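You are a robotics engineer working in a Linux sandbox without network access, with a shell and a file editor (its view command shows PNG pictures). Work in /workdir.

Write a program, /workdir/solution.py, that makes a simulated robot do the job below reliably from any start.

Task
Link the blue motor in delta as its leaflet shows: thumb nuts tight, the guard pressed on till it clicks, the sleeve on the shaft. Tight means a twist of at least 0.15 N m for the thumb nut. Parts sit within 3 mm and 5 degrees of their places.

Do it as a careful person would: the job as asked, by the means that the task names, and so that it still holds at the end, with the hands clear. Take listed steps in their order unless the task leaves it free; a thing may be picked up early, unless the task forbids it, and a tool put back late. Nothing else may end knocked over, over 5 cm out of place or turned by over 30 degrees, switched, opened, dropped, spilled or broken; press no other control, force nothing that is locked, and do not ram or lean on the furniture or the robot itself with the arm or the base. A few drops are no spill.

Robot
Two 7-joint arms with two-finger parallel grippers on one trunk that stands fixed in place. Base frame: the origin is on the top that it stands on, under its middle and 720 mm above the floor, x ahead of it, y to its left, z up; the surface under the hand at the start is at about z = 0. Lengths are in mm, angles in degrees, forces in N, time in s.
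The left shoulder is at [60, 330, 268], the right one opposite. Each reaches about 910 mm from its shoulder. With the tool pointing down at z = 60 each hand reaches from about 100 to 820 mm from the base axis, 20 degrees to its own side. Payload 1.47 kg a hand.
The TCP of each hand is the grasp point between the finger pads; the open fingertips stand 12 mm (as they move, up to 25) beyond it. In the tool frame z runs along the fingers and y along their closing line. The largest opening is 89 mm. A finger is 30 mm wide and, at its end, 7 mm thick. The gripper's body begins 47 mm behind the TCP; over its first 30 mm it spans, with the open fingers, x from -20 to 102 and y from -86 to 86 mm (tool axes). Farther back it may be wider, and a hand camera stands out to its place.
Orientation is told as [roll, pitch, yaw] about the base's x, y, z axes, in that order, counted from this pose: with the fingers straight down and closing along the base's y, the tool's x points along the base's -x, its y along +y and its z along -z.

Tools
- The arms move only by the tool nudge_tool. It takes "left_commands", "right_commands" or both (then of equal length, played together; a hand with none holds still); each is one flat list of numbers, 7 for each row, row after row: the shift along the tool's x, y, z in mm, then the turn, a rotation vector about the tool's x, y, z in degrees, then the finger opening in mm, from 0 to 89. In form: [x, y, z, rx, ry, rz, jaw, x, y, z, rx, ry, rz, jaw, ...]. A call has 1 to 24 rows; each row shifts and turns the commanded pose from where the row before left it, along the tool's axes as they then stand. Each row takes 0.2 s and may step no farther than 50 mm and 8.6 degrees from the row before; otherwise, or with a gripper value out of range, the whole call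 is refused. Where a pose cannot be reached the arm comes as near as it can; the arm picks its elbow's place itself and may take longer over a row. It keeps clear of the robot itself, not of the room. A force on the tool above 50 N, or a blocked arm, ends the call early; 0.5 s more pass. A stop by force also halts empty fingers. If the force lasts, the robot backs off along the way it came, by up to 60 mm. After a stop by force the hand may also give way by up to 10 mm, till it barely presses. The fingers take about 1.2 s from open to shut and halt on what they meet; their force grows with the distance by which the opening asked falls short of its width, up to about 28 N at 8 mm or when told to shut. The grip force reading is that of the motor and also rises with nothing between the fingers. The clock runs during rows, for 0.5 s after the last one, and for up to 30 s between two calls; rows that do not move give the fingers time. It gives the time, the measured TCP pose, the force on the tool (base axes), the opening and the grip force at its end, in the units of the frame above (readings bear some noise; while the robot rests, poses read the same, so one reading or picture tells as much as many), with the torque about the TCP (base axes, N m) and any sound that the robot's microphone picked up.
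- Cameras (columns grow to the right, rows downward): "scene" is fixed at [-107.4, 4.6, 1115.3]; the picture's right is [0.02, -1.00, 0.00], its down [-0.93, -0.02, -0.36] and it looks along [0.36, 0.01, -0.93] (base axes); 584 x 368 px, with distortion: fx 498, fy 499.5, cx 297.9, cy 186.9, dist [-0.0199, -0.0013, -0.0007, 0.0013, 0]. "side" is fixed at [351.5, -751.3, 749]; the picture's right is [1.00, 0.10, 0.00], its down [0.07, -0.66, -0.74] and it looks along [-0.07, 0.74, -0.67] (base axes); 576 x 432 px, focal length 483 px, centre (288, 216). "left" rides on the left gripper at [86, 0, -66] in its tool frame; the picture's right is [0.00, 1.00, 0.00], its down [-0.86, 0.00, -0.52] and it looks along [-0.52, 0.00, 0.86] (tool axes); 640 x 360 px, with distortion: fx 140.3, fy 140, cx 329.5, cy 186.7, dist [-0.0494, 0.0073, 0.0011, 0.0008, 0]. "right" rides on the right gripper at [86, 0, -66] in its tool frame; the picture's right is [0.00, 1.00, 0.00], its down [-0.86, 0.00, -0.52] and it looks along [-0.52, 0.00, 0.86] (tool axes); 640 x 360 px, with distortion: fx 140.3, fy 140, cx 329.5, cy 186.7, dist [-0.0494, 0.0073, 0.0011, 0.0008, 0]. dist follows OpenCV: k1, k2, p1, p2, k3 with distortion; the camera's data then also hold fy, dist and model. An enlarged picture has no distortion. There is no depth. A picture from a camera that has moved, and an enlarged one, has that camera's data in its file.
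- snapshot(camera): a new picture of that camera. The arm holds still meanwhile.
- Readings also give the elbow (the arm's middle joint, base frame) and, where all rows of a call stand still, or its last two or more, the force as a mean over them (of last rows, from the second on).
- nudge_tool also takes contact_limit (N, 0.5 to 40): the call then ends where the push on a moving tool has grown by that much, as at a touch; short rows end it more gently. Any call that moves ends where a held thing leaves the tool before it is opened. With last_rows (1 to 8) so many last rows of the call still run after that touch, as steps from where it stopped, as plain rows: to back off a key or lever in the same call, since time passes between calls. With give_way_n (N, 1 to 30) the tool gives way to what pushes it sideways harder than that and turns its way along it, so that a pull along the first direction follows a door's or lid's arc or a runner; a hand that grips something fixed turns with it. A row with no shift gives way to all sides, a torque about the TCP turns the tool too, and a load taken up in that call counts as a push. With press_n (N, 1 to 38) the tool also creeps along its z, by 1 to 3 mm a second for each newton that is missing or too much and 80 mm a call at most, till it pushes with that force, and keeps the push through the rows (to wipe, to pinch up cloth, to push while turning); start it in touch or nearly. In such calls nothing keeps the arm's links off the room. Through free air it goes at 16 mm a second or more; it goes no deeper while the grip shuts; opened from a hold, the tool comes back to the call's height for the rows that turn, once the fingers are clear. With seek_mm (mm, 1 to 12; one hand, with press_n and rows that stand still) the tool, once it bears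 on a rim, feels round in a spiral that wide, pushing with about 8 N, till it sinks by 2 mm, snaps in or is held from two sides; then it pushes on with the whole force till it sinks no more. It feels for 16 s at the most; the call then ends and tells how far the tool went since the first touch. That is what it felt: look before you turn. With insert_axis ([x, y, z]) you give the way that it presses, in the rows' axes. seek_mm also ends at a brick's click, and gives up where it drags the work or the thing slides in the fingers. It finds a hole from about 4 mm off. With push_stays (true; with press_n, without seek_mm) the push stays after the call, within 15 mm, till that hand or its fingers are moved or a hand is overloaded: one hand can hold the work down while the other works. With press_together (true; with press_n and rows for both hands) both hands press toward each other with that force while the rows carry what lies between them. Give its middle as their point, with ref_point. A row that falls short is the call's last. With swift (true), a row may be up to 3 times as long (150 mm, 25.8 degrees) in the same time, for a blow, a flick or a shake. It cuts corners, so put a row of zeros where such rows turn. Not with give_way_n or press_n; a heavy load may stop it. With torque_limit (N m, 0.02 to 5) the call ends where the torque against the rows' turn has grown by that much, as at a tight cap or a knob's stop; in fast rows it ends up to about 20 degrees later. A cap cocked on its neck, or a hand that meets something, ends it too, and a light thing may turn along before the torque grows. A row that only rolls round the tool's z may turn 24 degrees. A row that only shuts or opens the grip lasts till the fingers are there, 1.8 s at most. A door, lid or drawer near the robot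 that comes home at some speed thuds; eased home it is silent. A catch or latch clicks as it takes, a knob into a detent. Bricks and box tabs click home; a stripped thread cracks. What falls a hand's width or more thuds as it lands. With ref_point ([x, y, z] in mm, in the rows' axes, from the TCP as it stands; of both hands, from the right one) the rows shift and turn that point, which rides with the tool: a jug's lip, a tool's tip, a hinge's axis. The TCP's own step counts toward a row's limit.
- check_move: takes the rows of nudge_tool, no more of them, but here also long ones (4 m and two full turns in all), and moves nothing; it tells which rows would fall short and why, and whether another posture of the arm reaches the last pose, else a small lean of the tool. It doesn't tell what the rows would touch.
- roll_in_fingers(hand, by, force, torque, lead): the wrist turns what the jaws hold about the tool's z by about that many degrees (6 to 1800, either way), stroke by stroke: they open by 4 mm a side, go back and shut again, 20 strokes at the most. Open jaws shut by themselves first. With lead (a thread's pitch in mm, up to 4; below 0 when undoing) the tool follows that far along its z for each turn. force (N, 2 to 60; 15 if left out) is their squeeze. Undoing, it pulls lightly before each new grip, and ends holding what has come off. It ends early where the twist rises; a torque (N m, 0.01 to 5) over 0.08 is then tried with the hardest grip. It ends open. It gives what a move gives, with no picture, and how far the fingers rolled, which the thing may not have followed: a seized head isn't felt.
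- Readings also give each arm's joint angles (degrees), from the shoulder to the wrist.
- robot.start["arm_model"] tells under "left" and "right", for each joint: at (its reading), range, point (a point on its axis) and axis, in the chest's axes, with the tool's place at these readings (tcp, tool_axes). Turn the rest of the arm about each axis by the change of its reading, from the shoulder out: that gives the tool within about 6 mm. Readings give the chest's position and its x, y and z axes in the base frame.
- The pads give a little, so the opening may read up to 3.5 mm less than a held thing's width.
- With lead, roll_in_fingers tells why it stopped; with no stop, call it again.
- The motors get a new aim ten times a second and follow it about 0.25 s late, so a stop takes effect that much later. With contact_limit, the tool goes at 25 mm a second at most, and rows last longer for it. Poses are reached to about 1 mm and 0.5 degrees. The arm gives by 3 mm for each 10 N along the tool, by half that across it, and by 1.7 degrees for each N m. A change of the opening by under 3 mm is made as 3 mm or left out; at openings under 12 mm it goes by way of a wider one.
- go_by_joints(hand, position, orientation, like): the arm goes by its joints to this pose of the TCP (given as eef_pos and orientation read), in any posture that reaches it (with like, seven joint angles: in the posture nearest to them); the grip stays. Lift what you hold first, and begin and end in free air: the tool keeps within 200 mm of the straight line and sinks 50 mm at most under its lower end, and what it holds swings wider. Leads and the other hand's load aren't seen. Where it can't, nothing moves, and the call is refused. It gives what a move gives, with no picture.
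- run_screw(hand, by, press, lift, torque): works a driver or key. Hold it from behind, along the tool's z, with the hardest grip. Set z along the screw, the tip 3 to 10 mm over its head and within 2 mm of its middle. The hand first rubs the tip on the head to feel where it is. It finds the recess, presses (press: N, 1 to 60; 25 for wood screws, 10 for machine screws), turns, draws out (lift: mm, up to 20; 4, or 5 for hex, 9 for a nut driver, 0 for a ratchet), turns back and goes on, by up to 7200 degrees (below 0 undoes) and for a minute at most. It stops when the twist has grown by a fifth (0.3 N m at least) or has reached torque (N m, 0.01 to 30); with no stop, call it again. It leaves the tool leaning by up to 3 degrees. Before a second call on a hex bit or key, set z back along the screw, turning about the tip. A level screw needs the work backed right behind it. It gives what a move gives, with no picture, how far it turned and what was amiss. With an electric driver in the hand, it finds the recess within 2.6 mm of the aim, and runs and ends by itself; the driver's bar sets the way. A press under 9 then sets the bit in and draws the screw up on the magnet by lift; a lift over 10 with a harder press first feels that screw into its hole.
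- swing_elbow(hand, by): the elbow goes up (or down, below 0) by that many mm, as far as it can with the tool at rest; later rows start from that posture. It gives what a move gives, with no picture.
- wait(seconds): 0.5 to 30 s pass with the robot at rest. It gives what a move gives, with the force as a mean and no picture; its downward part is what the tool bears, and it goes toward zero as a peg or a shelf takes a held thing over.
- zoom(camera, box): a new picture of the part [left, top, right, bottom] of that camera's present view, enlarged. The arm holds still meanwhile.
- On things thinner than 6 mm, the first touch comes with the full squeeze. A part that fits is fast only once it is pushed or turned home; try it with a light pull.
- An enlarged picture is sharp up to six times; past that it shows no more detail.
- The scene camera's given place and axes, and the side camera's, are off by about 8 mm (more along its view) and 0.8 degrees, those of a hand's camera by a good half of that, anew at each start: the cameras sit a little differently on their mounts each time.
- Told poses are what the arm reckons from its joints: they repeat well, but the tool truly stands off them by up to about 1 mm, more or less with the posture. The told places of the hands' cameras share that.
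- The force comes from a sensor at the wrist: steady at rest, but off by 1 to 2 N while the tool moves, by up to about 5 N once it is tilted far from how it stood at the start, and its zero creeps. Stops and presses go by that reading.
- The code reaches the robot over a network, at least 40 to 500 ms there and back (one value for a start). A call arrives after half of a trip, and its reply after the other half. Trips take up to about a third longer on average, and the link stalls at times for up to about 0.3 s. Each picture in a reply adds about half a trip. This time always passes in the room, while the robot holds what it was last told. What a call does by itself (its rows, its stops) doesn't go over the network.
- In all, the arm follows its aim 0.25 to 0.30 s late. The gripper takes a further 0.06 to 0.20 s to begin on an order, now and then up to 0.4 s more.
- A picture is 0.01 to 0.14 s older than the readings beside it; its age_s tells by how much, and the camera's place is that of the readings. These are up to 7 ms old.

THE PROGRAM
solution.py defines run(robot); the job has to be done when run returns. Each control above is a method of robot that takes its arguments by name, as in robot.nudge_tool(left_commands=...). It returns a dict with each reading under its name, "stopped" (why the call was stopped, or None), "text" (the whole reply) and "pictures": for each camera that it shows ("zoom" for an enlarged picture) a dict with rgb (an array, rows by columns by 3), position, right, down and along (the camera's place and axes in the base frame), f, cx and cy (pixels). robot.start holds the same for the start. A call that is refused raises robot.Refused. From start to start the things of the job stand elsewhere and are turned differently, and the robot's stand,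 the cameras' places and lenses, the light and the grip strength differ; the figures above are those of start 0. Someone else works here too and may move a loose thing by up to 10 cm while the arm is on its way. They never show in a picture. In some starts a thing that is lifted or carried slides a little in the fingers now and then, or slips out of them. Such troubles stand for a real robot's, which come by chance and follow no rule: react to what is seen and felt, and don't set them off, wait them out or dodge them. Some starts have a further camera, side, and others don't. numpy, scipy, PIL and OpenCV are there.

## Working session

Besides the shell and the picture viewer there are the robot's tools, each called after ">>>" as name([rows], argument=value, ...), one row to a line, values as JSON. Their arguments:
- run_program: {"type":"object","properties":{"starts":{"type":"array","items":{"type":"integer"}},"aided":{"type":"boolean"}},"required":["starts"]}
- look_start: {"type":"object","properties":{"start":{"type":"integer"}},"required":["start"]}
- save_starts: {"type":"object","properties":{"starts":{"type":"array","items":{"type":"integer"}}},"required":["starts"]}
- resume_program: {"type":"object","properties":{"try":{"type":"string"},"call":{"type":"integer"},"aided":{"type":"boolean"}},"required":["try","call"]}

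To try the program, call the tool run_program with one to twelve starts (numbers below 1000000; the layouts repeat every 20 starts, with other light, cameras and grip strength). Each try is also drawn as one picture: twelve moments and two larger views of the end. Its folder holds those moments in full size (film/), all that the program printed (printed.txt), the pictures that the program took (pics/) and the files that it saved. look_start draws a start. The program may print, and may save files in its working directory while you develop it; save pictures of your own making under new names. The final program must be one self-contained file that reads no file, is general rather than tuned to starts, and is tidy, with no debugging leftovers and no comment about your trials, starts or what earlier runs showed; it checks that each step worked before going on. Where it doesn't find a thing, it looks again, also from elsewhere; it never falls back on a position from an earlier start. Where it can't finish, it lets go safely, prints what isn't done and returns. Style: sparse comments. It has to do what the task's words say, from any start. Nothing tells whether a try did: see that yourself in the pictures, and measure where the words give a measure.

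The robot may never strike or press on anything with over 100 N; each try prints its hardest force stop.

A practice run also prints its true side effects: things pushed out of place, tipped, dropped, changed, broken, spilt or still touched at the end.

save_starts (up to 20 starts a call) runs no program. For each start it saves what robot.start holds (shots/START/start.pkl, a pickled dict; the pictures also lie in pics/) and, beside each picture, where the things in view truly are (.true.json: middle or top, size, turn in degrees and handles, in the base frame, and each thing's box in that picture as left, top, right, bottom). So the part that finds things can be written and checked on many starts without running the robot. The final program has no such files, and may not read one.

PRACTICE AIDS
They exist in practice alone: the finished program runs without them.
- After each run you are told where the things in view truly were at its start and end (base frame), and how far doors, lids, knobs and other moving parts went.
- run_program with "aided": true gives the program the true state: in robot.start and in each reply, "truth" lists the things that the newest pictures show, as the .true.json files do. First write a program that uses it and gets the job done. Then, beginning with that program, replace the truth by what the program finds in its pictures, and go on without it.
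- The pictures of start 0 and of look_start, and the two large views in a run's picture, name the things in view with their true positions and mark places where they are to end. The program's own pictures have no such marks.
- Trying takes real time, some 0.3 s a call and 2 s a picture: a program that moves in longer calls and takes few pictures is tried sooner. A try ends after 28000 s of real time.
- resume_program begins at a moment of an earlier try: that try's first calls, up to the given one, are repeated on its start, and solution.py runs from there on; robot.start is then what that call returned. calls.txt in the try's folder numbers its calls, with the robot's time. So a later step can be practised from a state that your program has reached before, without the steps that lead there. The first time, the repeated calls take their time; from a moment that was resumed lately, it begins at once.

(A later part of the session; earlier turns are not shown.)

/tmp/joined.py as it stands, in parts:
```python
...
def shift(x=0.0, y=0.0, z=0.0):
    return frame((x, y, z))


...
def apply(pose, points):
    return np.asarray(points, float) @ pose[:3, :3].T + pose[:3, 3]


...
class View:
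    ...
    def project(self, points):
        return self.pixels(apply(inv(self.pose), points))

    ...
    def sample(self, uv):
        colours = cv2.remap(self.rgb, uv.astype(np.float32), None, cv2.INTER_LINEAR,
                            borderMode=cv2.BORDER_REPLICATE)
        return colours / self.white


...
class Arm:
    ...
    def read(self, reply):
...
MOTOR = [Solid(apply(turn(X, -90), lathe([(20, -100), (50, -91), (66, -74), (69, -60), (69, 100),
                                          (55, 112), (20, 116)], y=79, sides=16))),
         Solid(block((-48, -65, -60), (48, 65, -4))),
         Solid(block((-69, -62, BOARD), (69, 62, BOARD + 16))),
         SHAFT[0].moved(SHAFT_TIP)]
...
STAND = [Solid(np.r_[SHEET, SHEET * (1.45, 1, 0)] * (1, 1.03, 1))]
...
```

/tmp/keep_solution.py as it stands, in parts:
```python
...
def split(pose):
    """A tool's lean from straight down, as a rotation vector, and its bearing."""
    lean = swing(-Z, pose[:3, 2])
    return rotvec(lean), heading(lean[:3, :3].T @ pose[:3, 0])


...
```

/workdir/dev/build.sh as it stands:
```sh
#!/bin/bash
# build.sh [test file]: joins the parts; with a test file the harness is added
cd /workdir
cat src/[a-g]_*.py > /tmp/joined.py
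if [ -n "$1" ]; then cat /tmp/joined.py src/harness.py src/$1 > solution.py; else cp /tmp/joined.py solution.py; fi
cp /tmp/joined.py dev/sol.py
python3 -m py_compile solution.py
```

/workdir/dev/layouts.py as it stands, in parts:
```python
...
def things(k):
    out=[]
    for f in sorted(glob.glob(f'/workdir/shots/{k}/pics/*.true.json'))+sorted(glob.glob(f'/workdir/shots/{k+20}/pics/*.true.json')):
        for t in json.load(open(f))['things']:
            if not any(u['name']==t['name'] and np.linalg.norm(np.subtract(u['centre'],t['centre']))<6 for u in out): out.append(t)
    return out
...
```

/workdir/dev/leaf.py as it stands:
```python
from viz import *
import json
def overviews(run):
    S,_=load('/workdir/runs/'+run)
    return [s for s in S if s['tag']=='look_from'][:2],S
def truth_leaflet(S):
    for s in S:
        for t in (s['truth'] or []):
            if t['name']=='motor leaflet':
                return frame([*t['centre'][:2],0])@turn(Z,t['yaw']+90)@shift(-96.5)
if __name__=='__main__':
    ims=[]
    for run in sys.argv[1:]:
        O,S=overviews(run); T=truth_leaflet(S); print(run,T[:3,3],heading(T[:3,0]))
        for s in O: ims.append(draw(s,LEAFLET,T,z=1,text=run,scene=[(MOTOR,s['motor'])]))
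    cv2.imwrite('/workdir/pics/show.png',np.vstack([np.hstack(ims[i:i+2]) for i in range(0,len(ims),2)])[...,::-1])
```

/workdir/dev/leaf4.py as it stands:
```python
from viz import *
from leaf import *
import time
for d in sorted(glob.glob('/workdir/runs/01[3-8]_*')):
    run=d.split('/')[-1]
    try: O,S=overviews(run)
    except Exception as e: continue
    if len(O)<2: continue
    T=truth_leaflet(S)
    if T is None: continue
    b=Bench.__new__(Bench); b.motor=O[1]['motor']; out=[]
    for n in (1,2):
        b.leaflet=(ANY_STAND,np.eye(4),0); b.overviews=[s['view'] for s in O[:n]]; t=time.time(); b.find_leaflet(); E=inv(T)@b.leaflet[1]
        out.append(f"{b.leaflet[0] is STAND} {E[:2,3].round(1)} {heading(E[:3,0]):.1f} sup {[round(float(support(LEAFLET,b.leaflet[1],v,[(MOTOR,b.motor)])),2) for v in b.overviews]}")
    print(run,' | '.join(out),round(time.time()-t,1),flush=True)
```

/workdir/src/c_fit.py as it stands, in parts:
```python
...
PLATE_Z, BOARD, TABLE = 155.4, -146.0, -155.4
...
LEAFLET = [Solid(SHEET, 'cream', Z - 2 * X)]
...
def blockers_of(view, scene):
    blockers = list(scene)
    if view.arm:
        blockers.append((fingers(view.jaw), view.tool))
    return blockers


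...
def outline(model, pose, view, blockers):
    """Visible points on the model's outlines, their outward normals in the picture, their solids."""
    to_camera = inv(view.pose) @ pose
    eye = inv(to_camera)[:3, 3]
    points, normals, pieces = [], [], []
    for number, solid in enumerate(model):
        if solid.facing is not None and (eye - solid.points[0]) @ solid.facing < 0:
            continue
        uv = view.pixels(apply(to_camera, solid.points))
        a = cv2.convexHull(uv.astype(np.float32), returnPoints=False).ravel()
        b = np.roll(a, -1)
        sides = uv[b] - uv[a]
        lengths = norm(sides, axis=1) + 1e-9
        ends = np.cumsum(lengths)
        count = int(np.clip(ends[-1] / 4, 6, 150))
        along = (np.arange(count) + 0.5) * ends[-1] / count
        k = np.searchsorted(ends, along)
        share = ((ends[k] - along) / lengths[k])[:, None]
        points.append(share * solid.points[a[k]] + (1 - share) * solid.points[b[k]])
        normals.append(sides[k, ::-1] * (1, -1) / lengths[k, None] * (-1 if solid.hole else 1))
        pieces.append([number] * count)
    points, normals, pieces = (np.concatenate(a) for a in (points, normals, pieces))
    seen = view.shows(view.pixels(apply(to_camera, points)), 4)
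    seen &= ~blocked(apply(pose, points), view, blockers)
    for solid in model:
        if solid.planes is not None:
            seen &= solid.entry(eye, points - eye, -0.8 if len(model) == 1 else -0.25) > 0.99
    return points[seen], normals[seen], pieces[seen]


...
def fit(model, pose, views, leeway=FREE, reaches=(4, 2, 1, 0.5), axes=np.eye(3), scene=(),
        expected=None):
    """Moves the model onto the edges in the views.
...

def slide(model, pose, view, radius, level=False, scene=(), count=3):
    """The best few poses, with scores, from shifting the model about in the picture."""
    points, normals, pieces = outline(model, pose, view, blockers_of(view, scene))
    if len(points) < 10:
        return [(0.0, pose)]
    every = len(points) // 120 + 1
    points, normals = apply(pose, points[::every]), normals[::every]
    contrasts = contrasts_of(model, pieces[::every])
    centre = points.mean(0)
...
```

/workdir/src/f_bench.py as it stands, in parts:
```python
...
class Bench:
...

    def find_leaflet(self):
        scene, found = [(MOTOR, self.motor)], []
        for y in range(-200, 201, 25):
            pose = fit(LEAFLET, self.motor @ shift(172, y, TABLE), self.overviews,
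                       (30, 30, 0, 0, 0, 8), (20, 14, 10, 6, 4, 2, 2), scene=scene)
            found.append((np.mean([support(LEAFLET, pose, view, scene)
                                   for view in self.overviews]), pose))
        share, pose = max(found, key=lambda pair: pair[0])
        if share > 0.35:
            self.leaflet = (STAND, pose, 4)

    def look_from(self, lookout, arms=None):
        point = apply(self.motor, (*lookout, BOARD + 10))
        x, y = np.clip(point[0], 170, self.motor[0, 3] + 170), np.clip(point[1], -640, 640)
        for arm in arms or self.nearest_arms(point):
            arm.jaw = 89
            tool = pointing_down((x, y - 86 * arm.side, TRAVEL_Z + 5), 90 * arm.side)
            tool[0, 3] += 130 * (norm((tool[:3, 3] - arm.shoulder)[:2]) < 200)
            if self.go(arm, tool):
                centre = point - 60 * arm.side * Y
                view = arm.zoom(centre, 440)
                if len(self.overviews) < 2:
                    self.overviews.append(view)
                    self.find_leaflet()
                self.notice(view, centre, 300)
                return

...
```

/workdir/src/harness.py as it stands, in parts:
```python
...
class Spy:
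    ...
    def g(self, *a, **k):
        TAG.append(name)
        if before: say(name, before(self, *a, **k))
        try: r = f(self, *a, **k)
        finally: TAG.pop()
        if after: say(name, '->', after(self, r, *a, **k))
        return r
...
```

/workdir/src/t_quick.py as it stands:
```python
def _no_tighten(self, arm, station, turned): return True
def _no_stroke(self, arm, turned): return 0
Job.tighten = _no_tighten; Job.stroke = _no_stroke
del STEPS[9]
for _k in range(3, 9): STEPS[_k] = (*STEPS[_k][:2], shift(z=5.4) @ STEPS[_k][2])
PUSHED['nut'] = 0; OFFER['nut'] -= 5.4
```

```bash
cd /workdir; python3 - <<'EOF'
p='src/f_bench.py'; s=open(p).read()
a=s.index("    def find_leaflet(self):"); b=s.index("    def look_from(")
s=s[:a]+'''    def find_leaflet(self):
        scene = [(MOTOR, self.motor)]
        poses = [fit(LEAFLET, self.motor @ shift(172, y, TABLE), self.overviews,
                     (4, 30, 0, 0, 0, 1), (20, 14, 10, 6, 4, 2, 2), scene=scene)
                 for y in range(-200, 201, 25)]
        scores = [np.mean([relief(LEAFLET, pose, view, scene) for view in self.overviews])
                  for pose in poses]
        if max(scores) > 0.5:
            self.leaflet = (STAND, poses[np.argmax(scores)], 3)

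'''+s[b:]
open(p,'w').write(s)
p='src/c_fit.py'; s=open(p).read()
a=s.index("def slide(")
s=s[:a]+'''def relief(model, pose, view, scene=()):
    """The share of a light model's visible outline at which the surroundings are darker."""
    points, normals, _ = outline(model, pose, view, blockers_of(view, scene))
    if len(points) < 10:
        return 0.0
    uv = view.project(apply(pose, points))
    inner, outer = (view.sample(uv[:, None] + side * normals[:, None] * [[2], [4], [6]]).sum((1, 2))
                    for side in (-1, 1))
    return np.clip(np.log((inner + 50) / (outer + 50)) / 0.15, -1, 1).mean()


'''+s[a:]
open(p,'w').write(s)
EOF
dev/build.sh t_quick.py; cd dev; sed -i 's/float(support(/float(relief(/' leaf4.py; python3 leaf4.py
```

```text
015_start0 True [ 3.2 -3. ] 1.8 sup [0.96] | True [ 0.6 -2.1] 0.4 sup [0.98, 0.97] 0.3
015_start1 True [-0.9  4.8] 2.7 sup [0.81] | True [-1.2  1.4] -0.1 sup [0.96, 1.0] 0.3
015_start19 True [-5.5 -0.8] 1.5 sup [0.91] | True [-3.8 -3.1] 0.7 sup [0.95, 0.87] 0.3
015_start5 True [1.5 2.3] -0.7 sup [0.94] | True [2.1 2.9] -0.0 sup [0.94, 1.0] 0.3Traceback (most recent call last):
  File "/workdir/dev/leaf4.py", line 14, in <module>
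    out.append(f"{b.leaflet[0] is STAND} {E[:2,3].round(1)} {heading(E[:3,0]):.1f} sup {[round(float(relief(LEAFLET,b.leaflet[1],v,[(MOTOR,b.motor)])),2) for v in b.overviews]}")
                                                                                                     ~~~~~~^^^^^^^^^^^^^^^^^^^^^^^^^^^^^^^^^^^^^^^^^^
  File "/workdir/dev/sol.py", line 370, in relief
    points, normals, _ = outline(model, pose, view, blockers_of(view, scene))
                         ~~~~~~~^^^^^^^^^^^^^^^^^^^^^^^^^^^^^^^^^^^^^^^^^^^^^
  File "/workdir/dev/sol.py", line 281, in outline
    points, normals, pieces = (np.concatenate(a) for a in (points, normals, pieces))
    ^^^^^^^^^^^^^^^^^^^^^^^
  File "/workdir/dev/sol.py", line 281, in <genexpr>
    points, normals, pieces = (np.concatenate(a) for a in (points, normals, pieces))
                               ~~~~~~~~~~~~~~^^^
ValueError: need at least one array to concatenate
```

```bash
cd /workdir; python3 - <<'EOF'
p='src/c_fit.py'; s=open(p).read()
s=s.replace("    points, normals, pieces = [], [], []\n","    points, normals, pieces = [np.zeros((0, 3))], [np.zeros((0, 2))], [np.zeros(0, int)]\n")
open(p,'w').write(s)
EOF
dev/build.sh t_quick.py; cd dev; python3 leaf4.py
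```

```text
015_start0 True [ 3.2 -3. ] 1.8 sup [0.96] | True [ 0.6 -2.1] 0.4 sup [0.98, 0.97] 0.4
015_start1 True [-0.9  4.8] 2.7 sup [0.81] | True [-1.2  1.4] -0.1 sup [0.96, 1.0] 0.4
015_start19 True [-5.5 -0.8] 1.5 sup [0.91] | True [-3.8 -3.1] 0.7 sup [0.95, 0.87] 0.4
015_start5 True [1.5 2.3] -0.7 sup [0.94] | True [2.1 2.9] -0.0 sup [0.94, 1.0] 0.4
018_start10 False [-430.5   26. ] 0.0 sup [0.0] | True [4.  1.9] -0.5 sup [0.93, 0.96] 0.4
018_start11 True [-4.5  0.9] 2.7 sup [0.73] | True [-1.3 -1. ] 0.2 sup [0.98, 0.96] 0.4
018_start13 True [1.5 1.3] 2.0 sup [0.89] | True [1.1 0.1] 0.3 sup [0.94, 0.98] 0.3
018_start14 True [-2.3  0.5] -0.8 sup [0.95] | True [ 3.1 -2.8] 0.6 sup [0.99, 1.0] 0.3
018_start2 True [2.5 6.4] -1.9 sup [0.79] | True [ 6.6 -0.2] -3.0 sup [0.9, 0.94] 0.3
018_start3 True [-1.6  9. ] 3.6 sup [0.63] | True [0.9 1.3] 0.1 sup [0.93, 1.0] 0.3
018_start4 True [-8.9 -5.2] -1.0 sup [1.0] | True [-8.6 -4.4] -1.5 sup [0.99, 0.53] 0.3
018_start5 True [-1.1 10.5] -2.5 sup [0.64] | True [ 2.3 -0.5] -0.4 sup [1.0, 1.0] 0.3
018_start6 True [-7.9 -3.4] -1.2 sup [1.0] | True [-0.6 -4.8] 0.4 sup [0.98, 0.96] 0.3
018_start7 True [-0.6  0. ] 2.0 sup [0.92] | True [-1.6 -0.4] -0.6 sup [1.0, 1.0] 0.3
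018_start8 True [-2.7  0.4] -0.9 sup [0.96] | True [-1.3  0.2] 0.2 sup [0.97, 0.99] 0.3
018_start9 True [-4.9  5. ] 2.0 sup [0.59] | True [ 2.1 -1.3] -0.5 sup [1.0, 0.96] 0.3
```

```bash
cd /workdir/dev; cat layouts.py | head -30; python3 - <<'EOF'
from layouts import things
import numpy as np
for k in range(20):
    T=things(k); g=lambda n:[t for t in T if t['name']==n][0]
    m,b=g('blue motor'),g('motor kit board')
    print(k,m['centre'],m['yaw'],np.array(b['centre'])-m['centre'],b['size'],b['yaw'],'|',[(t['name'].split()[-1],[int(x) for x in np.array(t['centre'])-[*m['centre'][:2],0]],t['tilt']) for t in T if t['name'] in('thumb nut','blue strap link','clear guard','shaft sleeve') and (t['foot_top_z'][0]<8 or t['tilt'] not in (0,)) and 'sleeve' not in t['name']])
EOF
```

```text
import json,glob,numpy as np
def things(k):
    out=[]
    for f in sorted(glob.glob(f'/workdir/shots/{k}/pics/*.true.json'))+sorted(glob.glob(f'/workdir/shots/{k+20}/pics/*.true.json')):
        for t in json.load(open(f))['things']:
            if not any(u['name']==t['name'] and np.linalg.norm(np.subtract(u['centre'],t['centre']))<6 for u in out): out.append(t)
    return out
if __name__=='__main__':
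    for k in range(20):
        T=things(k); m=[t for t in T if t['name']=='blue motor'][0]; l=[t for t in T if t['name']=='motor leaflet'][0]
        s=f"{k}: M{m['centre'][:2]} L{l['centre'][:2]} ".replace('.0','')
        for n,c in (('blue strap link','l'),('thumb nut','n'),('clear guard','g'),('shaft sleeve','s')):
            for t in T:
                if t['name']==n:
                    s+=f" {c}({t['centre'][0]:.0f},{t['centre'][1]:.0f}"+(f",t{t['tilt']}" if t['tilt'] and c!='s' else '')+(f",y{t['yaw']:.0f}" if c in 'lgs' or t['tilt'] else '')+('_' if t['foot_top_z'][0]<5 else '')+')'
        print(s)
0 [353.0, 52.0, 89.0] -90.0 [  5.  -2. -82.] [740.0, 260.0, 14.0] -90.0 | [('nut', [150, -380, 12], 0)]
1 [353.0, 2.0, 89.0] -90.0 [  5.  -2. -82.] [740.0, 260.0, 14.0] -90.0 | []
2 [353.0, -48.0, 89.0] -90.0 [  5.  -2. -82.] [740.0, 260.0, 14.0] -90.0 | [('nut', [228, -241, 10], 90)]
3 [353.0, 2.0, 89.0] -90.0 [  5.  -2. -82.] [740.0, 260.0, 14.0] -90.0 | [('nut', [1, -429, 10], 90)]
4 [253.0, 2.0, 89.0] -90.0 [  5.  -2. -82.] [740.0, 260.0, 14.0] -90.0 | [('link', [-130, 87, 12], 28), ('nut', [151, -184, 12], 0), ('nut', [-136, -158, 12], 0)]
5 [253.0, -48.0, 89.0] -90.0 [  5.  -2. -82.] [740.0, 260.0, 14.0] -90.0 | [('nut', [-2, -385, 12], 0)]
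6 [253.0, -48.0, 89.0] -90.0 [  5.  -2. -82.] [740.0, 260.0, 14.0] -90.0 | [('link', [-50, 374, 13], 16), ('nut', [150, -130, 12], 0)]
7 [303.0, 102.0, 89.0] -90.0 [  5.  -2. -82.] [740.0, 260.0, 14.0] -90.0 | [('link', [-131, 40, 13], 16), ('link', [-133, 121, 8], 90)]
8 [253.0, 2.0, 89.0] -90.0 [  5.  -2. -82.] [740.0, 260.0, 14.0] -90.0 | [('nut', [35, -401, 10], 90), ('nut', [-12, -397, 10], 90)]
9 [253.0, -48.0, 89.0] -90.0 [  5.  -2. -82.] [740.0, 260.0, 14.0] -90.0 | [('nut', [166, 102, 10], 90)]
10 [253.0, 2.0, 89.0] -90.0 [  5.  -2. -82.] [740.0, 260.0, 14.0] -90.0 | [('nut', [-27, -383, 12], 0), ('nut', [155, -392, 10], 90)]
11 [303.0, -48.0, 89.0] -90.0 [  5.  -2. -82.] [740.0, 260.0, 14.0] -90.0 | [('link', [-134, 121, 11], 20)]
12 [353.0, 2.0, 89.0] -90.0 [  5.  -2. -82.] [740.0, 260.0, 14.0] -90.0 | [('nut', [146, -290, 12], 0)]
13 [253.0, 102.0, 89.0] -90.0 [  5.  -2. -82.] [740.0, 260.0, 14.0] -90.0 | [('nut', [-153, -171, 10], 90)]
14 [353.0, -198.0, 89.0] -90.0 [  5.  -2. -82.] [740.0, 260.0, 14.0] -90.0 | [('link', [-37, 371, 14], 18), ('nut', [158, 46, 10], 90)]
15 [353.0, 2.0, 89.0] -90.0 [  5.  -2. -82.] [740.0, 260.0, 14.0] -90.0 | [('link', [-147, 126, 8], 90), ('nut', [165, -208, 10], 90), ('nut', [82, -383, 12], 0), ('nut', [143, 59, 12], 0), ('nut', [-171, -58, 12], 180)]
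16 [253.0, 2.0, 89.0] -90.0 [  5.  -2. -82.] [740.0, 260.0, 14.0] -90.0 | [('nut', [-138, -91, 12], 0), ('nut', [166, -360, 10], 90)]
17 [253.0, -98.0, 89.0] -90.0 [  5.  -2. -82.] [740.0, 260.0, 14.0] -90.0 | [('link', [-140, 86, 10], 16)]
18 [353.0, 2.0, 89.0] -90.0 [  5.  -2. -82.] [740.0, 260.0, 14.0] -90.0 | [('link', [-133, 74, 13], 15), ('nut', [63, -420, 12], 180)]
19 [303.0, -48.0, 89.0] -90.0 [  5.  -2. -82.] [740.0, 260.0, 14.0] -90.0 | [('nut', [141, -383, 12], 0)]
```

```bash
cd /workdir; cat src/t_reach.py; tail -40 runs/019_start13/log.txt | cut -c1-260; grep -n "fell\|short" runs/018_start13/log.txt | cut -c1-200 | head -8; ls runs/018_start13; grep -n -i "short" runs/018_start13/calls.txt | grep -v check_move | head -5 | cut -c1-400
```

```text
def _explore(self):
    L, R = self.arms
    for arm in self.arms: arm.move(frame((*arm.aim[:2, 3], TRAVEL_Z + 10), arm.aim[:3, :3]))
    def ok(arm, tool):
        way = arm.crossing(tool, 280)
        r = self.robot._r.check_move(**arm.commands(arm.rows([*way, tool], 1000, 170)))
        t = r.get(f'{arm.name} hand would fall short')
        if not t: return '.'
        return 'o' if 'other arm' in t else 'j' if 'at its end' in t else 's'
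    self.set_motor((253, 110, PLATE_Z))
    R.jaw = L.jaw = 26
    self.park(L); self.travel(R, pointing_down((250, 0, 290), 90))
    for park in (pointing_down((150, 600, 290), 20), pointing_down((150, 760, 290), 20), pointing_down((330, 640, 290), 20), pointing_down((0, 640, 290), 60)):
        self.travel(L, park, heights=[280]); L.raise_elbow()
        say('PARK', park[:3, 3], L.pose[:3, 3], 'elbow', L.elbow)
        for p in ((140, 215), (170, 223), (115, 190), (196, 300)):
            say(p, ' '.join(''.join(ok(R, shift(*p, 35) @ turn(X, lean) @ pointing_down((0, 0, 0), yaw)) for yaw in (0, 90, 180)) for lean in (-12, 0, 12)))
    self.park(R); self.travel(L, pointing_down((300, 150, 290), 0))
    for p in ((140, 215), (170, 223), (115, 190)):
        for yaw in (180, 0, -90):
            say('left', p, yaw, ' '.join(''.join(ok(L, shift(*p, 35) @ turn(X, a) @ turn(Y, b) @ pointing_down((0, 0, 0), yaw)) + str(int(norm(apply(shift(*p, 35) @ turn(X, a) @ turn(Y, b), (0, 0, 247)) - L.shoulder))) for b in (0, 8)) for a in (0, 5, 10, 15, 20)))
    self.steps = []
Job.work = _explore
Job.stand_clear = lambda self: None
  #7 t=11.4 r n=12 [249.9, -0.7, 290.0] [-0.1, 0.0, -90.0] F [0.4, -0.4, 0.0] Tz 0.0 o 25.5 q 33 -21 23 126 8 74 -38 ez 559  
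  #9 t=12.3 l n=1 [150.1, 599.8, 290.3] [0.1, 0.1, -159.9] F [-0.4, 0.5, 0.2] Tz 0.0 o 25.5 q -53 -40 -14 140 -9 79 -42 ez 525  
PARK [150. 600. 290.] [150.1 599.8 290.3] elbow [-41.1 218.  525.1]
(140, 215) ooo ooo ooo
(170, 223) ooo ooo ooo
(115, 190) ooo ooo ooo
(196, 300) soo ooo ooo
  #11 t=16.6 l n=4 [149.5, 760.9, 290.0] [0.1, -0.2, -160.0] F [-0.5, 0.3, 0.0] Tz 0.0 o 25.5 q -50 -8 -26 115 -4 73 -55 ez 565  
PARK [150. 760. 290.] [149.5 760.9 290. ] elbow [ 45.  348.1 565.1]
(140, 215) ooo ooo ooo
(170, 223) ooo ooo ooo
(115, 190) ooo ooo ooo
(196, 300) ooo ooo ooo
  #13 t=21.2 l n=6 [330.2, 639.0, 289.2] [-0.1, -0.2, -160.0] F [-0.7, 0.1, 0.0] Tz 0.0 o 25.5 q -38 -13 -9 120 -2 73 -27 ez 565  
PARK [330. 640. 290.] [330.2 639.  289.2] elbow [ 42.  326.1 564.9]
(140, 215) ooo ooo ooo
(170, 223) ooo ooo ooo
(115, 190) ooo ooo ooo
(196, 300) ooo ooo ooo
  #15 t=26.4 l n=9 [-0.9, 640.5, 289.7] [-0.2, 0.1, -120.2] F [-0.7, 0.4, 0.3] Tz 0.0 o 25.5 q -66 -37 -27 136 -16 79 -25 ez 530  
  #16 t=27.4 l n=0 [0.3, 641.1, 289.9] [-0.2, 0.1, -120.3] F [-0.1, -0.1, 0.0] Tz 0.0 o 25.5 q -73 -35 -22 136 -13 77 -28 ez 536 {'hand': 'left', 'by': 300} 
PARK [  0. 640. 290.] [  0.3 641.1 289.9] elbow [  3.9 213.1 536. ]
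(140, 215) ooo ooo ooo
(170, 223) ooo ooo ooo
(115, 190) ooo ooo ooo
(196, 300) ooo ooo ooo
  #18 t=34.6 r n=18 [149.9, -599.7, 289.9] [0.0, 0.1, 159.8] F [-0.2, 0.0, -0.2] Tz -0.01 o 25.5 q -27 -48 -31 139 -22 84 -27 ez 499  
  #19 t=35.8 r n=0 [150.3, -599.5, 289.8] [0.0, 0.0, 160.0] F [-0.2, -0.1, 0.0] Tz 0.0 o 25.5 q -50 -41 -16 140 -10 80 -40 ez 523 {'hand': 'right', 'by': 300} 
  #20 t=36.9 l n=0 [0.2, 640.8, 289.7] [-0.1, 0.1, -120.3] F [-0.4, 0.0, 0.0] Tz 0.0 o 25.5 q -83 -33 -14 136 -8 76 -33 ez 541 {'hand': 'left', 'by': 300} 
  #22 t=41.0 l n=17 [300.7, 150.5, 289.5] [0.0, 0.0, -180.0] F [-0.7, -0.4, 0.2] Tz 0.0 o 25.5 q -32 -58 44 135 36 93 -3 ez 454  
left (140, 215) 180 j140j162 j158.178 .177.194 .196.211 .214.229
left (140, 215) 0 j140j162 j158.178 .177.194 .196.211 .214.229
left (140, 215) -90 j140j162 j158.178 .177.194 .196.211 .214.229
left (170, 223) 180 j154.180 s169.193 .186.207 .203.223 .220.239
left (170, 223) 0 j154.180 j169.193 .186.207 .203.223 .220.239
left (170, 223) -90 j154.180 j169.193 .186.207 .203.223 .220.239
left (115, 190) 180 j151j166 s171.184 .191.203 .211.222 .231.240
left (115, 190) 0 j151j166 s171.184 .191.203 .211.222 .231.240
left (115, 190) -90 j151j166 s171.184 .191.203 .211.222 .231.240
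END real=74 cpu=1
84:  #76 check right hand would fall short: row 3 (row 3: the arm would meet the other arm; short by 108.0 mm and 3.0 degrees; no clear posture reaches the last pose from here)
85:  #77 check right hand would fall short: row 3 (row 3: the arm would meet the other arm; short by 108.0 mm and 3.0 degrees; no clear posture reaches the last pose from here)
86:  #78 check right hand would fall short: row 3 (row 3: the arm would meet the other arm; short by 108.0 mm and 3.0 degrees; no clear posture reaches the last pose from here)
87:  #79 check right hand would fall short: row 3 (row 3: the arm would meet the other arm; short by 108.0 mm and 3.0 degrees; no clear posture reaches the last pose from here)
123:  #109 check right hand would fall short: row 5, 6, 7, 8, 9, 10 (row 5: the arm would meet the other arm; short by 28.0 mm and 26.0 degrees; no clear posture reaches the last pose from here)
124:  #110 check right hand would fall short: row 5, 6, 7, 8, 9, 10 (row 5: the arm would meet the other arm; short by 32.0 mm and 31.0 degrees; no clear posture reaches the last pose from here)
125:  #111 check right hand would fall short: row 3, 4, 5, 6, 7 (row 3: the arm would meet the other arm; short by 72.0 mm and 34.0 degrees; no clear posture reaches the last pose from here)
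126:  #112 check right hand would fall short: row 3, 4, 5, 6, 7 (row 3: the arm would meet the other arm; short by 75.0 mm and 6.0 degrees; no clear posture reaches the last pose from here)
calls.txt
film
film.png
log.txt
pics
postures.pkl
printed.txt
shots.pkl
solution.py
```

```bash
cd /workdir; grep -n -B8 -A22 "pick left link" runs/018_start13/log.txt | cut -c1-220 | head -90; grep -n -B6 -A8 "pick.*nut" runs/018_start*/log.txt | grep -B10 -A3 "pick -> WARN" | cut -c1-230 | head -50
```

```text
267-examine -> #223 guard [314.7 476.8  37.6] tilt 0 x-2 merit 0.05
268-look_from -> guard[322, 346, 37] nut[136, 52, 21] nut[384, -231, 21] nut[361, 42, 12] nut[340, -254, 21] nut[224, -94, 21] nut[98, -69, 10] nut[234, 28, 24] sleeve[194, -163, 21] nut[293, 32, 21] link[141, 214, 15] g
269-  #224 t=248.0 l n=0 [299.1, 355.0, 285.3] [0.0, -0.2, -90.0] F [0.0, -0.5, 0.3] Tz -0.01 o 88.9 q -16 -49 7 146 5 83 78 ez 499 {'hand': 'left', 'by': 300} 
270-  #226 t=250.1 l n=7 [181.8, 421.8, 104.3] [-0.2, -24.3, -76.5] F [0.1, -0.4, -0.1] Tz -0.01 o 25.1 q -33 -52 -34 175 -8 68 55 ez 484  
271-  #227 t=250.9 l n=1 [182.0, 422.0, 98.7] [0.4, -23.8, -76.8] F [-0.1, -0.1, 0.0] Tz 0.0 o 25.1 q -34 -52 -34 176 -8 66 55 ez 485 {'contact_limit': 8} 
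272-examine -> #228 link [183.9 407.5  15.1] tilt 0 x103 merit 0.93
273-recheck -> True
274-  #230 t=253.3 l n=1 [181.1, 421.8, 98.6] [0.4, -23.7, -76.7] F [0.1, 0.1, -0.2] Tz -0.01 o 25.1 q -34 -52 -34 176 -8 67 55 ez 483  
275:pick left link hold 0 [183.5 409.2  40. ] z[ 0.09 -0.4  -0.91] x103.4
276-  #231 t=256.6 l n=5 [183.3, 412.2, 53.1] [0.0, -23.8, -76.6] F [-0.1, -0.4, 0.0] Tz 0.01 o 25.1 q -32 -42 -38 180 -9 53 52 ez 515 {'contact_limit': 6} 
277-  #232 t=258.2 l n=5 [184.1, 409.7, 39.2] [0.0, -23.9, -76.5] F [-0.3, -0.3, -0.2] Tz 0.03 o 25.1 q -27 -38 -44 181 -13 48 54 ez 521 {'contact_limit': 6} 
278-  #233 t=259.4 l n=1 [184.1, 409.7, 39.2] [0.0, -23.8, -76.5] F [-0.2, -0.4, -0.1] Tz 0.03 o 14.8 q -27 -38 -44 181 -13 48 54 ez 521  
279-  #234 t=260.8 l n=4 [181.1, 420.7, 98.8] [-0.1, -23.8, -76.5] F [-0.5, -0.2, 0.1] Tz 0.03 o 14.8 q -31 -53 -37 176 -11 67 58 ez 478  
280-sight_held [10.1  0.  27.9] z[-0.41  0.   -0.91] x0.0
281-sight_held -> #235 True [ 8.9  0.  29.9] z[-0.39 -0.   -0.92] x0.3 0.92
282-pick -> True
283-  #236 t=262.2 l n=0 [181.0, 421.6, 98.6] [0.0, -23.8, -76.5] F [-0.5, -0.3, -0.2] Tz 0.03 o 14.8 q -44 -47 -20 176 3 66 46 ez 503 {'hand': 'left', 'by': 300} 
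284-  #238 t=266.7 l n=19 [255.7, 69.5, 214.8] [0.2, -22.9, 180.0] F [-0.5, 0.5, 0.3] Tz 0.03 o 14.8 q 6 -17 33 132 23 82 29 ez 561  
285-  #239 t=267.6 l n=1 [255.9, 70.4, 206.4] [-0.3, -23.1, -179.7] F [-0.1, 0.5, 0.3] Tz 0.03 o 14.8 q 6 -16 34 133 22 80 30 ez 562 {'contact_limit': 8} 
286-sight_held [ 8.9  0.  29.9] z[-0.39 -0.   -0.92] x0.3
287-sight_held -> #240 True [ 8.5 -0.  33.1] z[-0.38 -0.   -0.93] x0.2 0.9
288-sight_motor -> #241 True [254.3 109.4 154.3] z[ 0. -0.  1.] x0.1 0.73
289-  #243 t=268.9 l n=1 [258.7, 69.9, 207.3] [-0.2, -22.2, -179.7] F [-0.2, 0.0, 0.2] Tz 0.0 o 14.8 q 6 -16 34 133 22 80 30 ez 562  
290-sight_held [ 8.5 -0.  33.1] z[-0.38 -0.   -0.93] x0.2
291-sight_held -> #244 True [ 8.5 -0.  33.1] z[-0.38 -0.01 -0.93] x0.2 0.92
292-sight_motor -> #245 True [254.9 109.7 154.3] z[ 0. -0.  1.] x-0.6 0.73
293-  #247 t=270.2 l n=1 [258.7, 69.9, 207.3] [-0.7, -22.4, 179.9] F [-0.2, 0.3, 0.3] Tz 0.02 o 14.8 q 6 -15 34 132 22 80 30 ez 562  
294-line_up -> [259.2  69.5 188.1] z[-0.38  0.01 -0.93] x-0.3
295-  #248 t=271.7 l n=9 [259.2, 69.6, 201.3] [-0.7, -22.5, 179.9] F [-0.6, 0.2, 0.0] Tz 0.01 o 14.8 q 6 -15 34 133 22 79 30 ez 562 {'contact_limit': 5} {'stopped': 'stopped in row 5 (left hand): the force on the tool ch
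296-  #249 t=279.2 l n=5 [254.7, 70.4, 187.2] [-0.3, -22.3, 179.9] F [-0.2, 0.5, 1.4] Tz 0.02 o 14.8 q 6 -15 34 136 22 76 29 ez 562 {'press_n': 8, 'seek_mm': 4} {'stopped': 'stopped in row 5 (left hand): it sank and bear
297-insert -> True off [-4.46  0.9  -0.93] load [0.  0.2 1.1]
--
300-  #252 t=282.8 l n=1 [255.3, 70.3, 237.2] [-0.2, -22.2, 179.9] F [-0.4, -0.1, 0.2] Tz -0.02 o 44.8 q 7 -18 32 130 22 85 30 ez 560  
301-finish_part -> WARN [-3.6  0.2 -0.9] z[-0.  0.  1.] x-0.0 0.90
302-attempt -> False
303-attempt ======== link 1 t=282.8 real=415 cpu=65
304-  #255 t=284.5 l n=3 [251.1, 70.4, 240.9] [0.0, 0.0, 179.4] F [0.0, -0.1, -0.4] Tz -0.01 o 24.7 q 11 -37 36 142 22 72 33 ez 527  
305-examine -> #256 link [252.2  70.6 159.7] tilt 0 x179 merit 0.94
306-recheck -> True
307-  #258 t=287.5 l n=1 [252.5, 70.8, 242.0] [0.1, 0.0, 179.4] F [-0.2, 0.1, -0.2] Tz 0.0 o 24.7 q 11 -37 35 141 22 72 33 ez 527  
308:pick left link hold 0 [252.2  70.6 181.8] z[-0. -0. -1.] x-0.6
309-  #259 t=290.0 l n=5 [252.2, 70.7, 195.3] [0.0, -0.1, 179.4] F [-0.8, 0.0, 0.0] Tz -0.01 o 24.7 q 11 -35 38 147 23 63 33 ez 532 {'contact_limit': 6} 
310-  #260 t=291.6 l n=5 [252.4, 70.5, 181.4] [0.0, -0.1, 179.4] F [-0.4, 0.2, 0.2] Tz -0.01 o 24.7 q 11 -33 40 149 24 61 33 ez 535 {'contact_limit': 6} 
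311-  #261 t=293.0 l n=1 [252.4, 70.4, 181.5] [0.0, -0.1, 179.4] F [-0.6, 0.0, 0.4] Tz 0.0 o 15.2 q 11 -33 40 149 24 61 33 ez 535  
312-  #262 t=294.6 l n=4 [252.5, 70.1, 242.1] [0.0, -0.1, 179.4] F [-0.5, 0.5, -0.1] Tz -0.02 o 14.8 q 11 -37 35 141 21 72 33 ez 528  
313-sight_held [-0.1  0.  27.2] z[-0.  0. -1.] x180.0
314-sight_held -> #263 True [-0.9 -0.1 27.9] z[ 0.01 -0.   -1.  ] x-179.5 0.8
315-pick -> True
316-  #264 t=296.2 l n=0 [252.3, 70.1, 241.7] [0.0, 0.0, 179.3] F [-0.8, 0.2, -0.1] Tz 0.0 o 14.8 q 26 -32 23 142 13 69 41 ez 541 {'hand': 'left', 'by': 300} 
317-  #266 t=297.3 l n=2 [254.6, 70.0, 210.6] [0.3, 0.7, 179.9] F [-0.4, 0.3, 0.0] Tz 0.0 o 14.8 q 27 -31 24 146 13 62 42 ez 544  
318-  #267 t=298.3 l n=1 [255.3, 69.2, 200.8] [-0.2, 0.4, 179.9] F [-0.5, 0.2, 0.2] Tz -0.01 o 14.8 q 27 -30 24 147 13 61 42 ez 546 {'contact_limit': 8} 
319-sight_held [-0.9 -0.1 27.9] z[ 0.01 -0.   -1.  ] x-179.5
320-sight_held -> #268 True [-1.  -0.1 28. ] z[ 0.01 -0.   -1.  ] x-179.4 0.77
321-sight_motor -> #269 True [254.6 109.8 155.1] z[ 0. -0.  1.] x-0.4 0.88
322-  #271 t=299.8 l n=1 [254.6, 70.1, 201.7] [-0.4, 0.9, -179.7] F [-0.6, 0.2, 0.0] Tz -0.01 o 14.8 q 27 -30 25 147 13 61 43 ez 545  
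323-line_up -> [254.9  69.7 183.1] z[ 0.01  0.   -1.  ] x0.2
324-  #272 t=301.6 l n=9 [255.1, 69.5, 194.9] [-0.4, 0.9, -179.7] F [-0.6, 0.4, 0.7] Tz -0.01 o 14.8 q 27 -29 25 148 13 60 43 ez 547 {'contact_limit': 5} {'stopped': 'stopped in row 6 (left hand): the force on the tool c
325-  #273 t=307.1 l n=5 [252.6, 70.2, 181.3] [0.1, 0.7, -179.8] F [-0.5, 0.2, 0.7] Tz 0.0 o 15.2 q 27 -29 25 150 14 57 42 ez 547 {'press_n': 8, 'seek_mm': 4} {'stopped': 'stopped in row 5 (left hand): it sank and bears 
326-insert -> True off [-2.34  0.53 -1.75] load [0.1 0.  0.7]
327-  #274 t=308.3 l n=1 [252.7, 70.1, 181.2] [0.2, 0.7, -179.8] F [-0.5, 0.1, -0.1] Tz -0.02 o 20.9 q 27 -29 25 150 14 57 42 ez 547  
328-  #275 t=309.3 l n=2 [252.7, 70.0, 206.3] [0.2, 0.7, -179.8] F [-0.3, 0.3, 0.0] Tz -0.02 o 20.9 q 27 -31 24 147 13 62 42 ez 544  
329-  #276 t=310.7 l n=1 [252.5, 70.6, 231.6] [0.2, 0.7, -179.8] F [-0.3, 0.2, 0.1] Tz -0.02 o 44.8 q 27 -32 23 144 13 66 42 ez 541  
330-finish_part -> True [-1.3  0.4 -0.1] z[-0.  0.  1.] x-0.3 0.93
331-attempt -> True
332-attempt ======== link 2 t=310.7 real=454 cpu=68
333-  #278 t=312.3 l n=0 [252.5, 70.7, 231.4] [0.2, 0.7, -179.8] F [-0.2, 0.1, 0.2] Tz -0.01 o 44.8 q 40 -30 12 144 6 65 48 ez 547 {'hand': 'left', 'by': 300} 
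334-  #280 t=317.8 l n=24 [220.0, 335.3, 225.5] [-0.3, 35.0, -0.9] F [0.0, 0.2, 0.6] Tz 0.01 o 24.7 q -16 -32 13 146 3 100 172 ez 545  
335-  #281 t=319.1 l n=3 [219.4, 335.3, 95.2] [-0.1, 35.4, -0.8] F [-0.4, 0.1, 0.5] Tz 0.0 o 24.7 q -17 -17 17 158 3 73 175 ez 563  
336-examine -> #282 link [196.3 334.7  14.5] tilt 0 x-1 merit 0.91
337-recheck -> True
338-  #284 t=321.3 l n=1 [220.8, 334.5, 95.3] [-0.1, 35.1, -0.9] F [-0.2, 0.2, 0.8] Tz 0.01 o 24.7 q -17 -17 17 158 3 73 175 ez 563  
339:pick left link hold 0 [202.5 334.6  38.7] z[-0.57  0.01 -0.82] x179.3
340-  #285 t=323.8 l n=5 [206.7, 334.8, 52.4] [0.2, 34.8, -0.7] F [-0.4, 0.1, 0.3] Tz 0.0 o 24.7 q -20 -12 21 163 3 62 176 ez 565 {'contact_limit': 6} 
341-  #286 t=325.4 l n=5 [202.8, 335.3, 38.3] [0.1, 34.7, -0.7] F [-0.2, 0.3, 1.2] Tz 0.02 o 24.7 q -27 -9 28 164 4 59 175 ez 565 {'contact_limit': 6} 
342-  #287 t=326.6 l n=1 [202.9, 335.3, 38.4] [0.2, 34.7, -0.7] F [-0.4, 0.6, 1.1] Tz 0.03 o 14.8 q -27 -9 28 164 4 59 175 ez 565  
343-  #288 t=328.1 l n=4 [220.3, 334.1, 95.5] [0.1, 34.8, -0.7] F [-0.3, 0.6, 0.4] Tz 0.04 o 14.8 q -26 -18 26 158 6 73 172 ez 561  
344-sight_held [-11.3   0.   27.7] z[ 0.57 -0.   -0.82] x-180.0
345-sight_held -> #289 True [-11.6  -0.4  28.9] z[ 0.58  0.   -0.81] x-179.5 0.79
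346-pick -> True
347-  #291 t=334.1 l n=24 [242.5, 151.8, 279.8] [9.4, 20.4, -147.5] F [-0.6, 0.4, -0.5] Tz -0.04 o 14.8 q 30 -62 22 156 3 70 74 ez 446  
348-  #292 t=335.9 l n=6 [247.8, 109.7, 213.7] [0.2, 35.6, -179.7] F [-0.9, -0.2, -1.0] Tz 0.01 o 14.8 q 39 -59 33 168 -5 48 65 ez 458  
349-  #293 t=336.9 l n=1 [247.9, 109.6, 204.5] [0.2, 35.6, -179.6] F [-1.1, 0.1, 0.0] Tz -0.01 o 14.8 q 39 -58 34 170 -5 46 66 ez 461 {'contact_limit': 8} 
350-sight_held [-11.6  -0.4  28.9] z[ 0.58  0.   -0.81] x-179.5
351-sight_held -> #294 True [-11.3  -0.5  29.5] z[ 0.57  0.   -0.82] x-179.0 0.81
352-sight_motor -> #295 True [253.4 110.5 155.5] z[ 0. -0.  1.] x-0.6 0.84
353-  #297 t=338.1 l n=1 [246.5, 110.1, 205.5] [0.0, 34.9, -179.7] F [-0.8, 0.2, 0.0] Tz -0.03 o 14.8 q 39 -58 33 169 -4 47 65 ez 462  
354-line_up -> [245.8 110.  186.2] z[ 0.57  0.   -0.82] x0.3
355-  #298 t=340.8 l n=9 [246.0, 109.4, 186.4] [0.0, 34.9, -179.8] F [-0.1, 0.2, 0.1] Tz -0.01 o 14.8 q 39 -56 35 171 -4 43 67 ez 468 {'contact_limit': 5} {'stopped': 'stopped in row 9 (left hand): the force on the tool 
356-insert -> True off [ 0.23 -0.6   0.17] load [0.7 0.  0.1]
357-  #299 t=342.4 l n=1 [246.0, 109.4, 186.4] [0.0, 34.9, -179.8] F [-0.2, -0.1, -0.3] Tz 0.0 o 20.9 q 39 -56 35 171 -4 43 67 ez 468  
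runs/018_start10/log.txt-362-  #315 t=434.4 r n=18 [228.9, -391.4, 96.0] [-0.1, -12.1, 98.9] F [0.1, 0.0, -0.2] Tz 0.01 o 29.5 q -21 -48 -13 177 0 58 52 ez 501  {'head pan, tilt': [-2.7, 64.3]}
runs/018_start10/log.txt-363-examine -> #316 nut [ 226.1 -381.7   12.2] tilt 0 x-6 merit 0.88
runs/018_start10/log.txt-364-recheck -> True
runs/018_start10/log.txt-365-  #318 t=438.2 r n=1 [227.2, -392.0, 94.6] [-0.3, -11.9, 92.5] F [0.0, -0.3, 0.3] Tz 0.02 o 29.5 q -23 -50 -12 178 1 58 57 ez 494  {'head pan, tilt': [-2.7, 64.3]}
runs/018_start10/log.txt:366:pick right nut hold 0 [ 226.3 -385.4   34.8] z[-0.01  0.21 -0.98] x-87.5
runs/018_start10/log.txt-367-  #319 t=440.7 r n=5 [226.3, -386.8, 48.4] [-0.1, -12.0, 92.6] F [0.0, -0.1, 0.3] Tz 0.02 o 29.5 q -38 -38 15 181 28 46 39 ez 529 {'contact_limit': 6} {'head pan, tilt': [-2.7, 64.3]}
runs/018_start10/log.txt-368-  #320 t=442.4 r n=5 [226.4, -386.8, 48.5] [-0.1, -12.0, 92.6] F [0.0, -0.1, 0.3] Tz 0.02 o 29.5 q -38 -38 15 181 28 46 39 ez 529 {'contact_limit': 6} {'head pan, tilt': [-2.7, 64.3]}
runs/018_start10/log.txt-369-  #321 t=443.9 r n=1 [226.9, -386.7, 48.9] [-0.1, -12.0, 92.6] F [0.1, -1.4, 2.3] Tz 0.02 o 0.0 q -38 -38 15 181 28 46 39 ez 529  {'head pan, tilt': [-2.7, 64.3]}
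runs/018_start10/log.txt-370-  #322 t=445.2 r n=1 [226.6, -386.5, 48.1] [-0.1, -12.0, 92.6] F [0.1, -0.3, 0.2] Tz 0.02 o 30.1 q -38 -38 15 181 28 46 39 ez 529  {'head pan, tilt': [-2.7, 64.3]}
runs/018_start10/log.txt-371-  #323 t=446.5 r n=3 [226.1, -391.2, 94.2] [-0.2, -11.9, 92.6] F [-0.1, -0.2, -0.1] Tz 0.01 o 30.1 q -41 -50 13 178 22 61 41 ez 494  {'head pan, tilt': [-2.7, 64.3]}
runs/018_start10/log.txt-372-pick -> WARN
runs/018_start10/log.txt-373-attempt -> False
runs/018_start10/log.txt-374-attempt ======== thumb nut 5 t=446.5 real=592 cpu=67
--
runs/018_start10/log.txt-377-recheck -> True
runs/018_start10/log.txt-378-  #328 t=457.6 r n=24 [226.2, -412.6, 85.9] [-6.9, 43.4, -88.0] F [-0.1, 0.1, 0.0] Tz 0.01 o 32.8 q -12 -8 -38 155 16 72 -154 ez 564  {'head pan, tilt': [-2.7, 64.3]}
runs/018_start10/log.txt-379-  #329 t=458.5 r n=1 [225.6, -413.3, 85.8] [0.0, 45.0, -77.4] F [-0.3, -0.3, -0.1] Tz 0.01 o 32.8 q -11 -7 -39 154 16 73 -162 ez 564  {'head pan, tilt': [-2.7, 64.3]}
runs/018_start10/log.txt-380-examine -> #330 nut [ 219.1 -382.2   11. ] tilt 90 x-176 merit 0.59
runs/018_start10/log.txt-381-recheck -> True
runs/018_start10/log.txt-382-  #332 t=461.6 r n=1 [227.7, -411.5, 85.5] [-0.1, 45.0, -74.3] F [0.1, -0.4, -0.1] Tz 0.03 o 32.8 q -10 -6 -38 153 16 73 -163 ez 564  {'head pan, tilt': [-2.7, 64.3]}
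runs/018_start10/log.txt:383:pick right nut hold 12 [ 221.2 -389.7   30.1] z[-0.19  0.68 -0.71] x105.5
runs/018_start10/log.txt-384-  #333 t=464.5 r n=5 [222.7, -395.1, 44.7] [-0.1, 45.0, -74.3] F [-0.1, -0.4, 0.3] Tz 0.02 o 32.8 q -9 2 -37 156 23 66 -169 ez 560 {'contact_limit': 6} {'stopped': 'stopped in row 5 (right hand): the f
runs/018_start10/log.txt-385-  #334 t=465.8 r n=3 [227.3, -412.9, 85.5] [0.0, 44.9, -74.8] F [-0.1, 0.0, 0.0] Tz 0.01 o 32.8 q -10 -6 -38 153 16 73 -163 ez 564  {'head pan, tilt': [-2.7, 64.3]}
runs/018_start10/log.txt-386-pick -> WARN
runs/018_start10/log.txt-387-attempt -> False
runs/018_start10/log.txt-388-attempt ======== thumb nut 5 t=465.8 real=621 cpu=73
runs/018_start10/log.txt-389-  #336 t=472.1 r n=20 [413.8, -391.1, 88.2] [0.1, 0.0, 136.0] F [-0.4, -0.1, -0.1] Tz 0.01 o 30.1 q -14 -7 4 150 1 36 34 ez 565  {'head pan, tilt': [-2.7, 64.3]}
--
runs/018_start11/log.txt-364-  #313 t=505.1 r n=24 [261.1, -339.3, 99.8] [0.4, 0.0, 130.1] F [-0.2, -0.1, 0.3] Tz 0.01 o 29.6 q -3 -50 1 178 1 52 47 ez 496  
runs/018_start11/log.txt-365-examine -> #314 nut [ 263.2 -339.4   20.4] tilt 90 x76 merit 0.74
runs/018_start11/log.txt-366-recheck -> True
runs/018_start11/log.txt-367-  #316 t=509.0 r n=1 [262.9, -338.7, 99.9] [0.3, 0.1, 130.3] F [0.0, -0.5, 0.1] Tz -0.01 o 29.6 q -3 -50 1 178 1 52 47 ez 497  
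runs/018_start11/log.txt:368:pick right nut hold 0 [ 262.2 -338.3   39.4] z[ 0.  0. -1.] x-50.0
runs/018_start11/log.txt-369-  #317 t=511.8 r n=5 [262.5, -338.3, 54.5] [-0.1, -0.1, 130.3] F [-0.4, -0.2, 0.2] Tz 0.0 o 29.6 q -16 -39 22 181 23 38 34 ez 526 {'contact_limit': 6} 
runs/018_start11/log.txt-370-  #318 t=513.8 r n=5 [262.6, -338.3, 52.3] [-0.2, 0.0, 130.3] F [-0.2, -0.2, 0.6] Tz 0.0 o 29.6 q -16 -39 24 181 24 38 32 ez 527 {'contact_limit': 6} 
runs/018_start11/log.txt-371-  #319 t=515.7 r n=1 [263.2, -338.0, 53.0] [-0.3, 0.0, 129.7] F [2.6, -0.6, 2.6] Tz -0.02 o 0.0 q -16 -39 24 181 25 38 33 ez 527  
runs/018_start11/log.txt-372-  #320 t=517.3 r n=1 [261.9, -338.3, 52.2] [-0.3, 0.0, 129.8] F [-0.2, -0.2, 0.1] Tz -0.01 o 30.0 q -16 -39 24 181 25 38 33 ez 526  
runs/018_start11/log.txt-373-  #321 t=518.9 r n=3 [261.8, -338.2, 98.8] [0.1, 0.3, 129.8] F [0.0, -0.3, -0.2] Tz 0.01 o 30.0 q -18 -52 21 178 20 54 34 ez 486  
runs/018_start11/log.txt-374-pick -> WARN
runs/018_start11/log.txt-375-attempt -> False
runs/018_start11/log.txt-376-attempt ======== thumb nut 6 t=518.9 real=652 cpu=65
runs/018_start11/log.txt-377-  #323 t=522.1 r n=1 [261.9, -338.3, 98.7] [0.2, 0.2, 129.8] F [0.0, -0.3, -0.2] Tz 0.01 o 30.0 q -18 -52 21 178 20 54 34 ez 486  
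--
runs/018_start9/log.txt-490-  #439 t=826.5 r n=9 [245.5, -402.9, 104.4] [-0.1, -12.0, 154.8] F [-0.2, 1.1, 0.7] Tz 0.02 o 30.0 q -8 -37 -16 168 -10 60 11 ez 533  
runs/018_start9/log.txt-491-examine -> #440 nut [ 237.5 -399.9   21.4] tilt 0 x1 merit 0.93
runs/018_start9/log.txt-492-recheck -> True
runs/018_start9/log.txt-493-  #442 t=831.4 r n=1 [247.0, -404.0, 103.3] [0.0, -12.3, 157.9] F [0.0, 1.3, 0.5] Tz 0.03 o 30.0 q -7 -36 -16 168 -10 60 9 ez 535  
runs/018_start9/log.txt:494:pick right nut hold 6 [ 240.9 -401.3   44. ] z[-0.19  0.08 -0.98] x-22.0
runs/018_start9/log.txt-495-  #443 t=834.4 r n=5 [242.2, -402.6, 58.0] [0.0, -12.3, 157.8] F [0.0, 1.2, 1.1] Tz 0.04 o 30.0 q -7 -28 -18 172 -11 48 8 ez 551 {'contact_limit': 6} 
runs/018_start9/log.txt-496-  #444 t=837.2 r n=5 [240.0, -402.1, 44.1] [0.0, -12.2, 157.8] F [-0.4, 1.0, 0.8] Tz 0.02 o 30.0 q -7 -24 -19 173 -11 43 8 ez 556 {'contact_limit': 6} 
```

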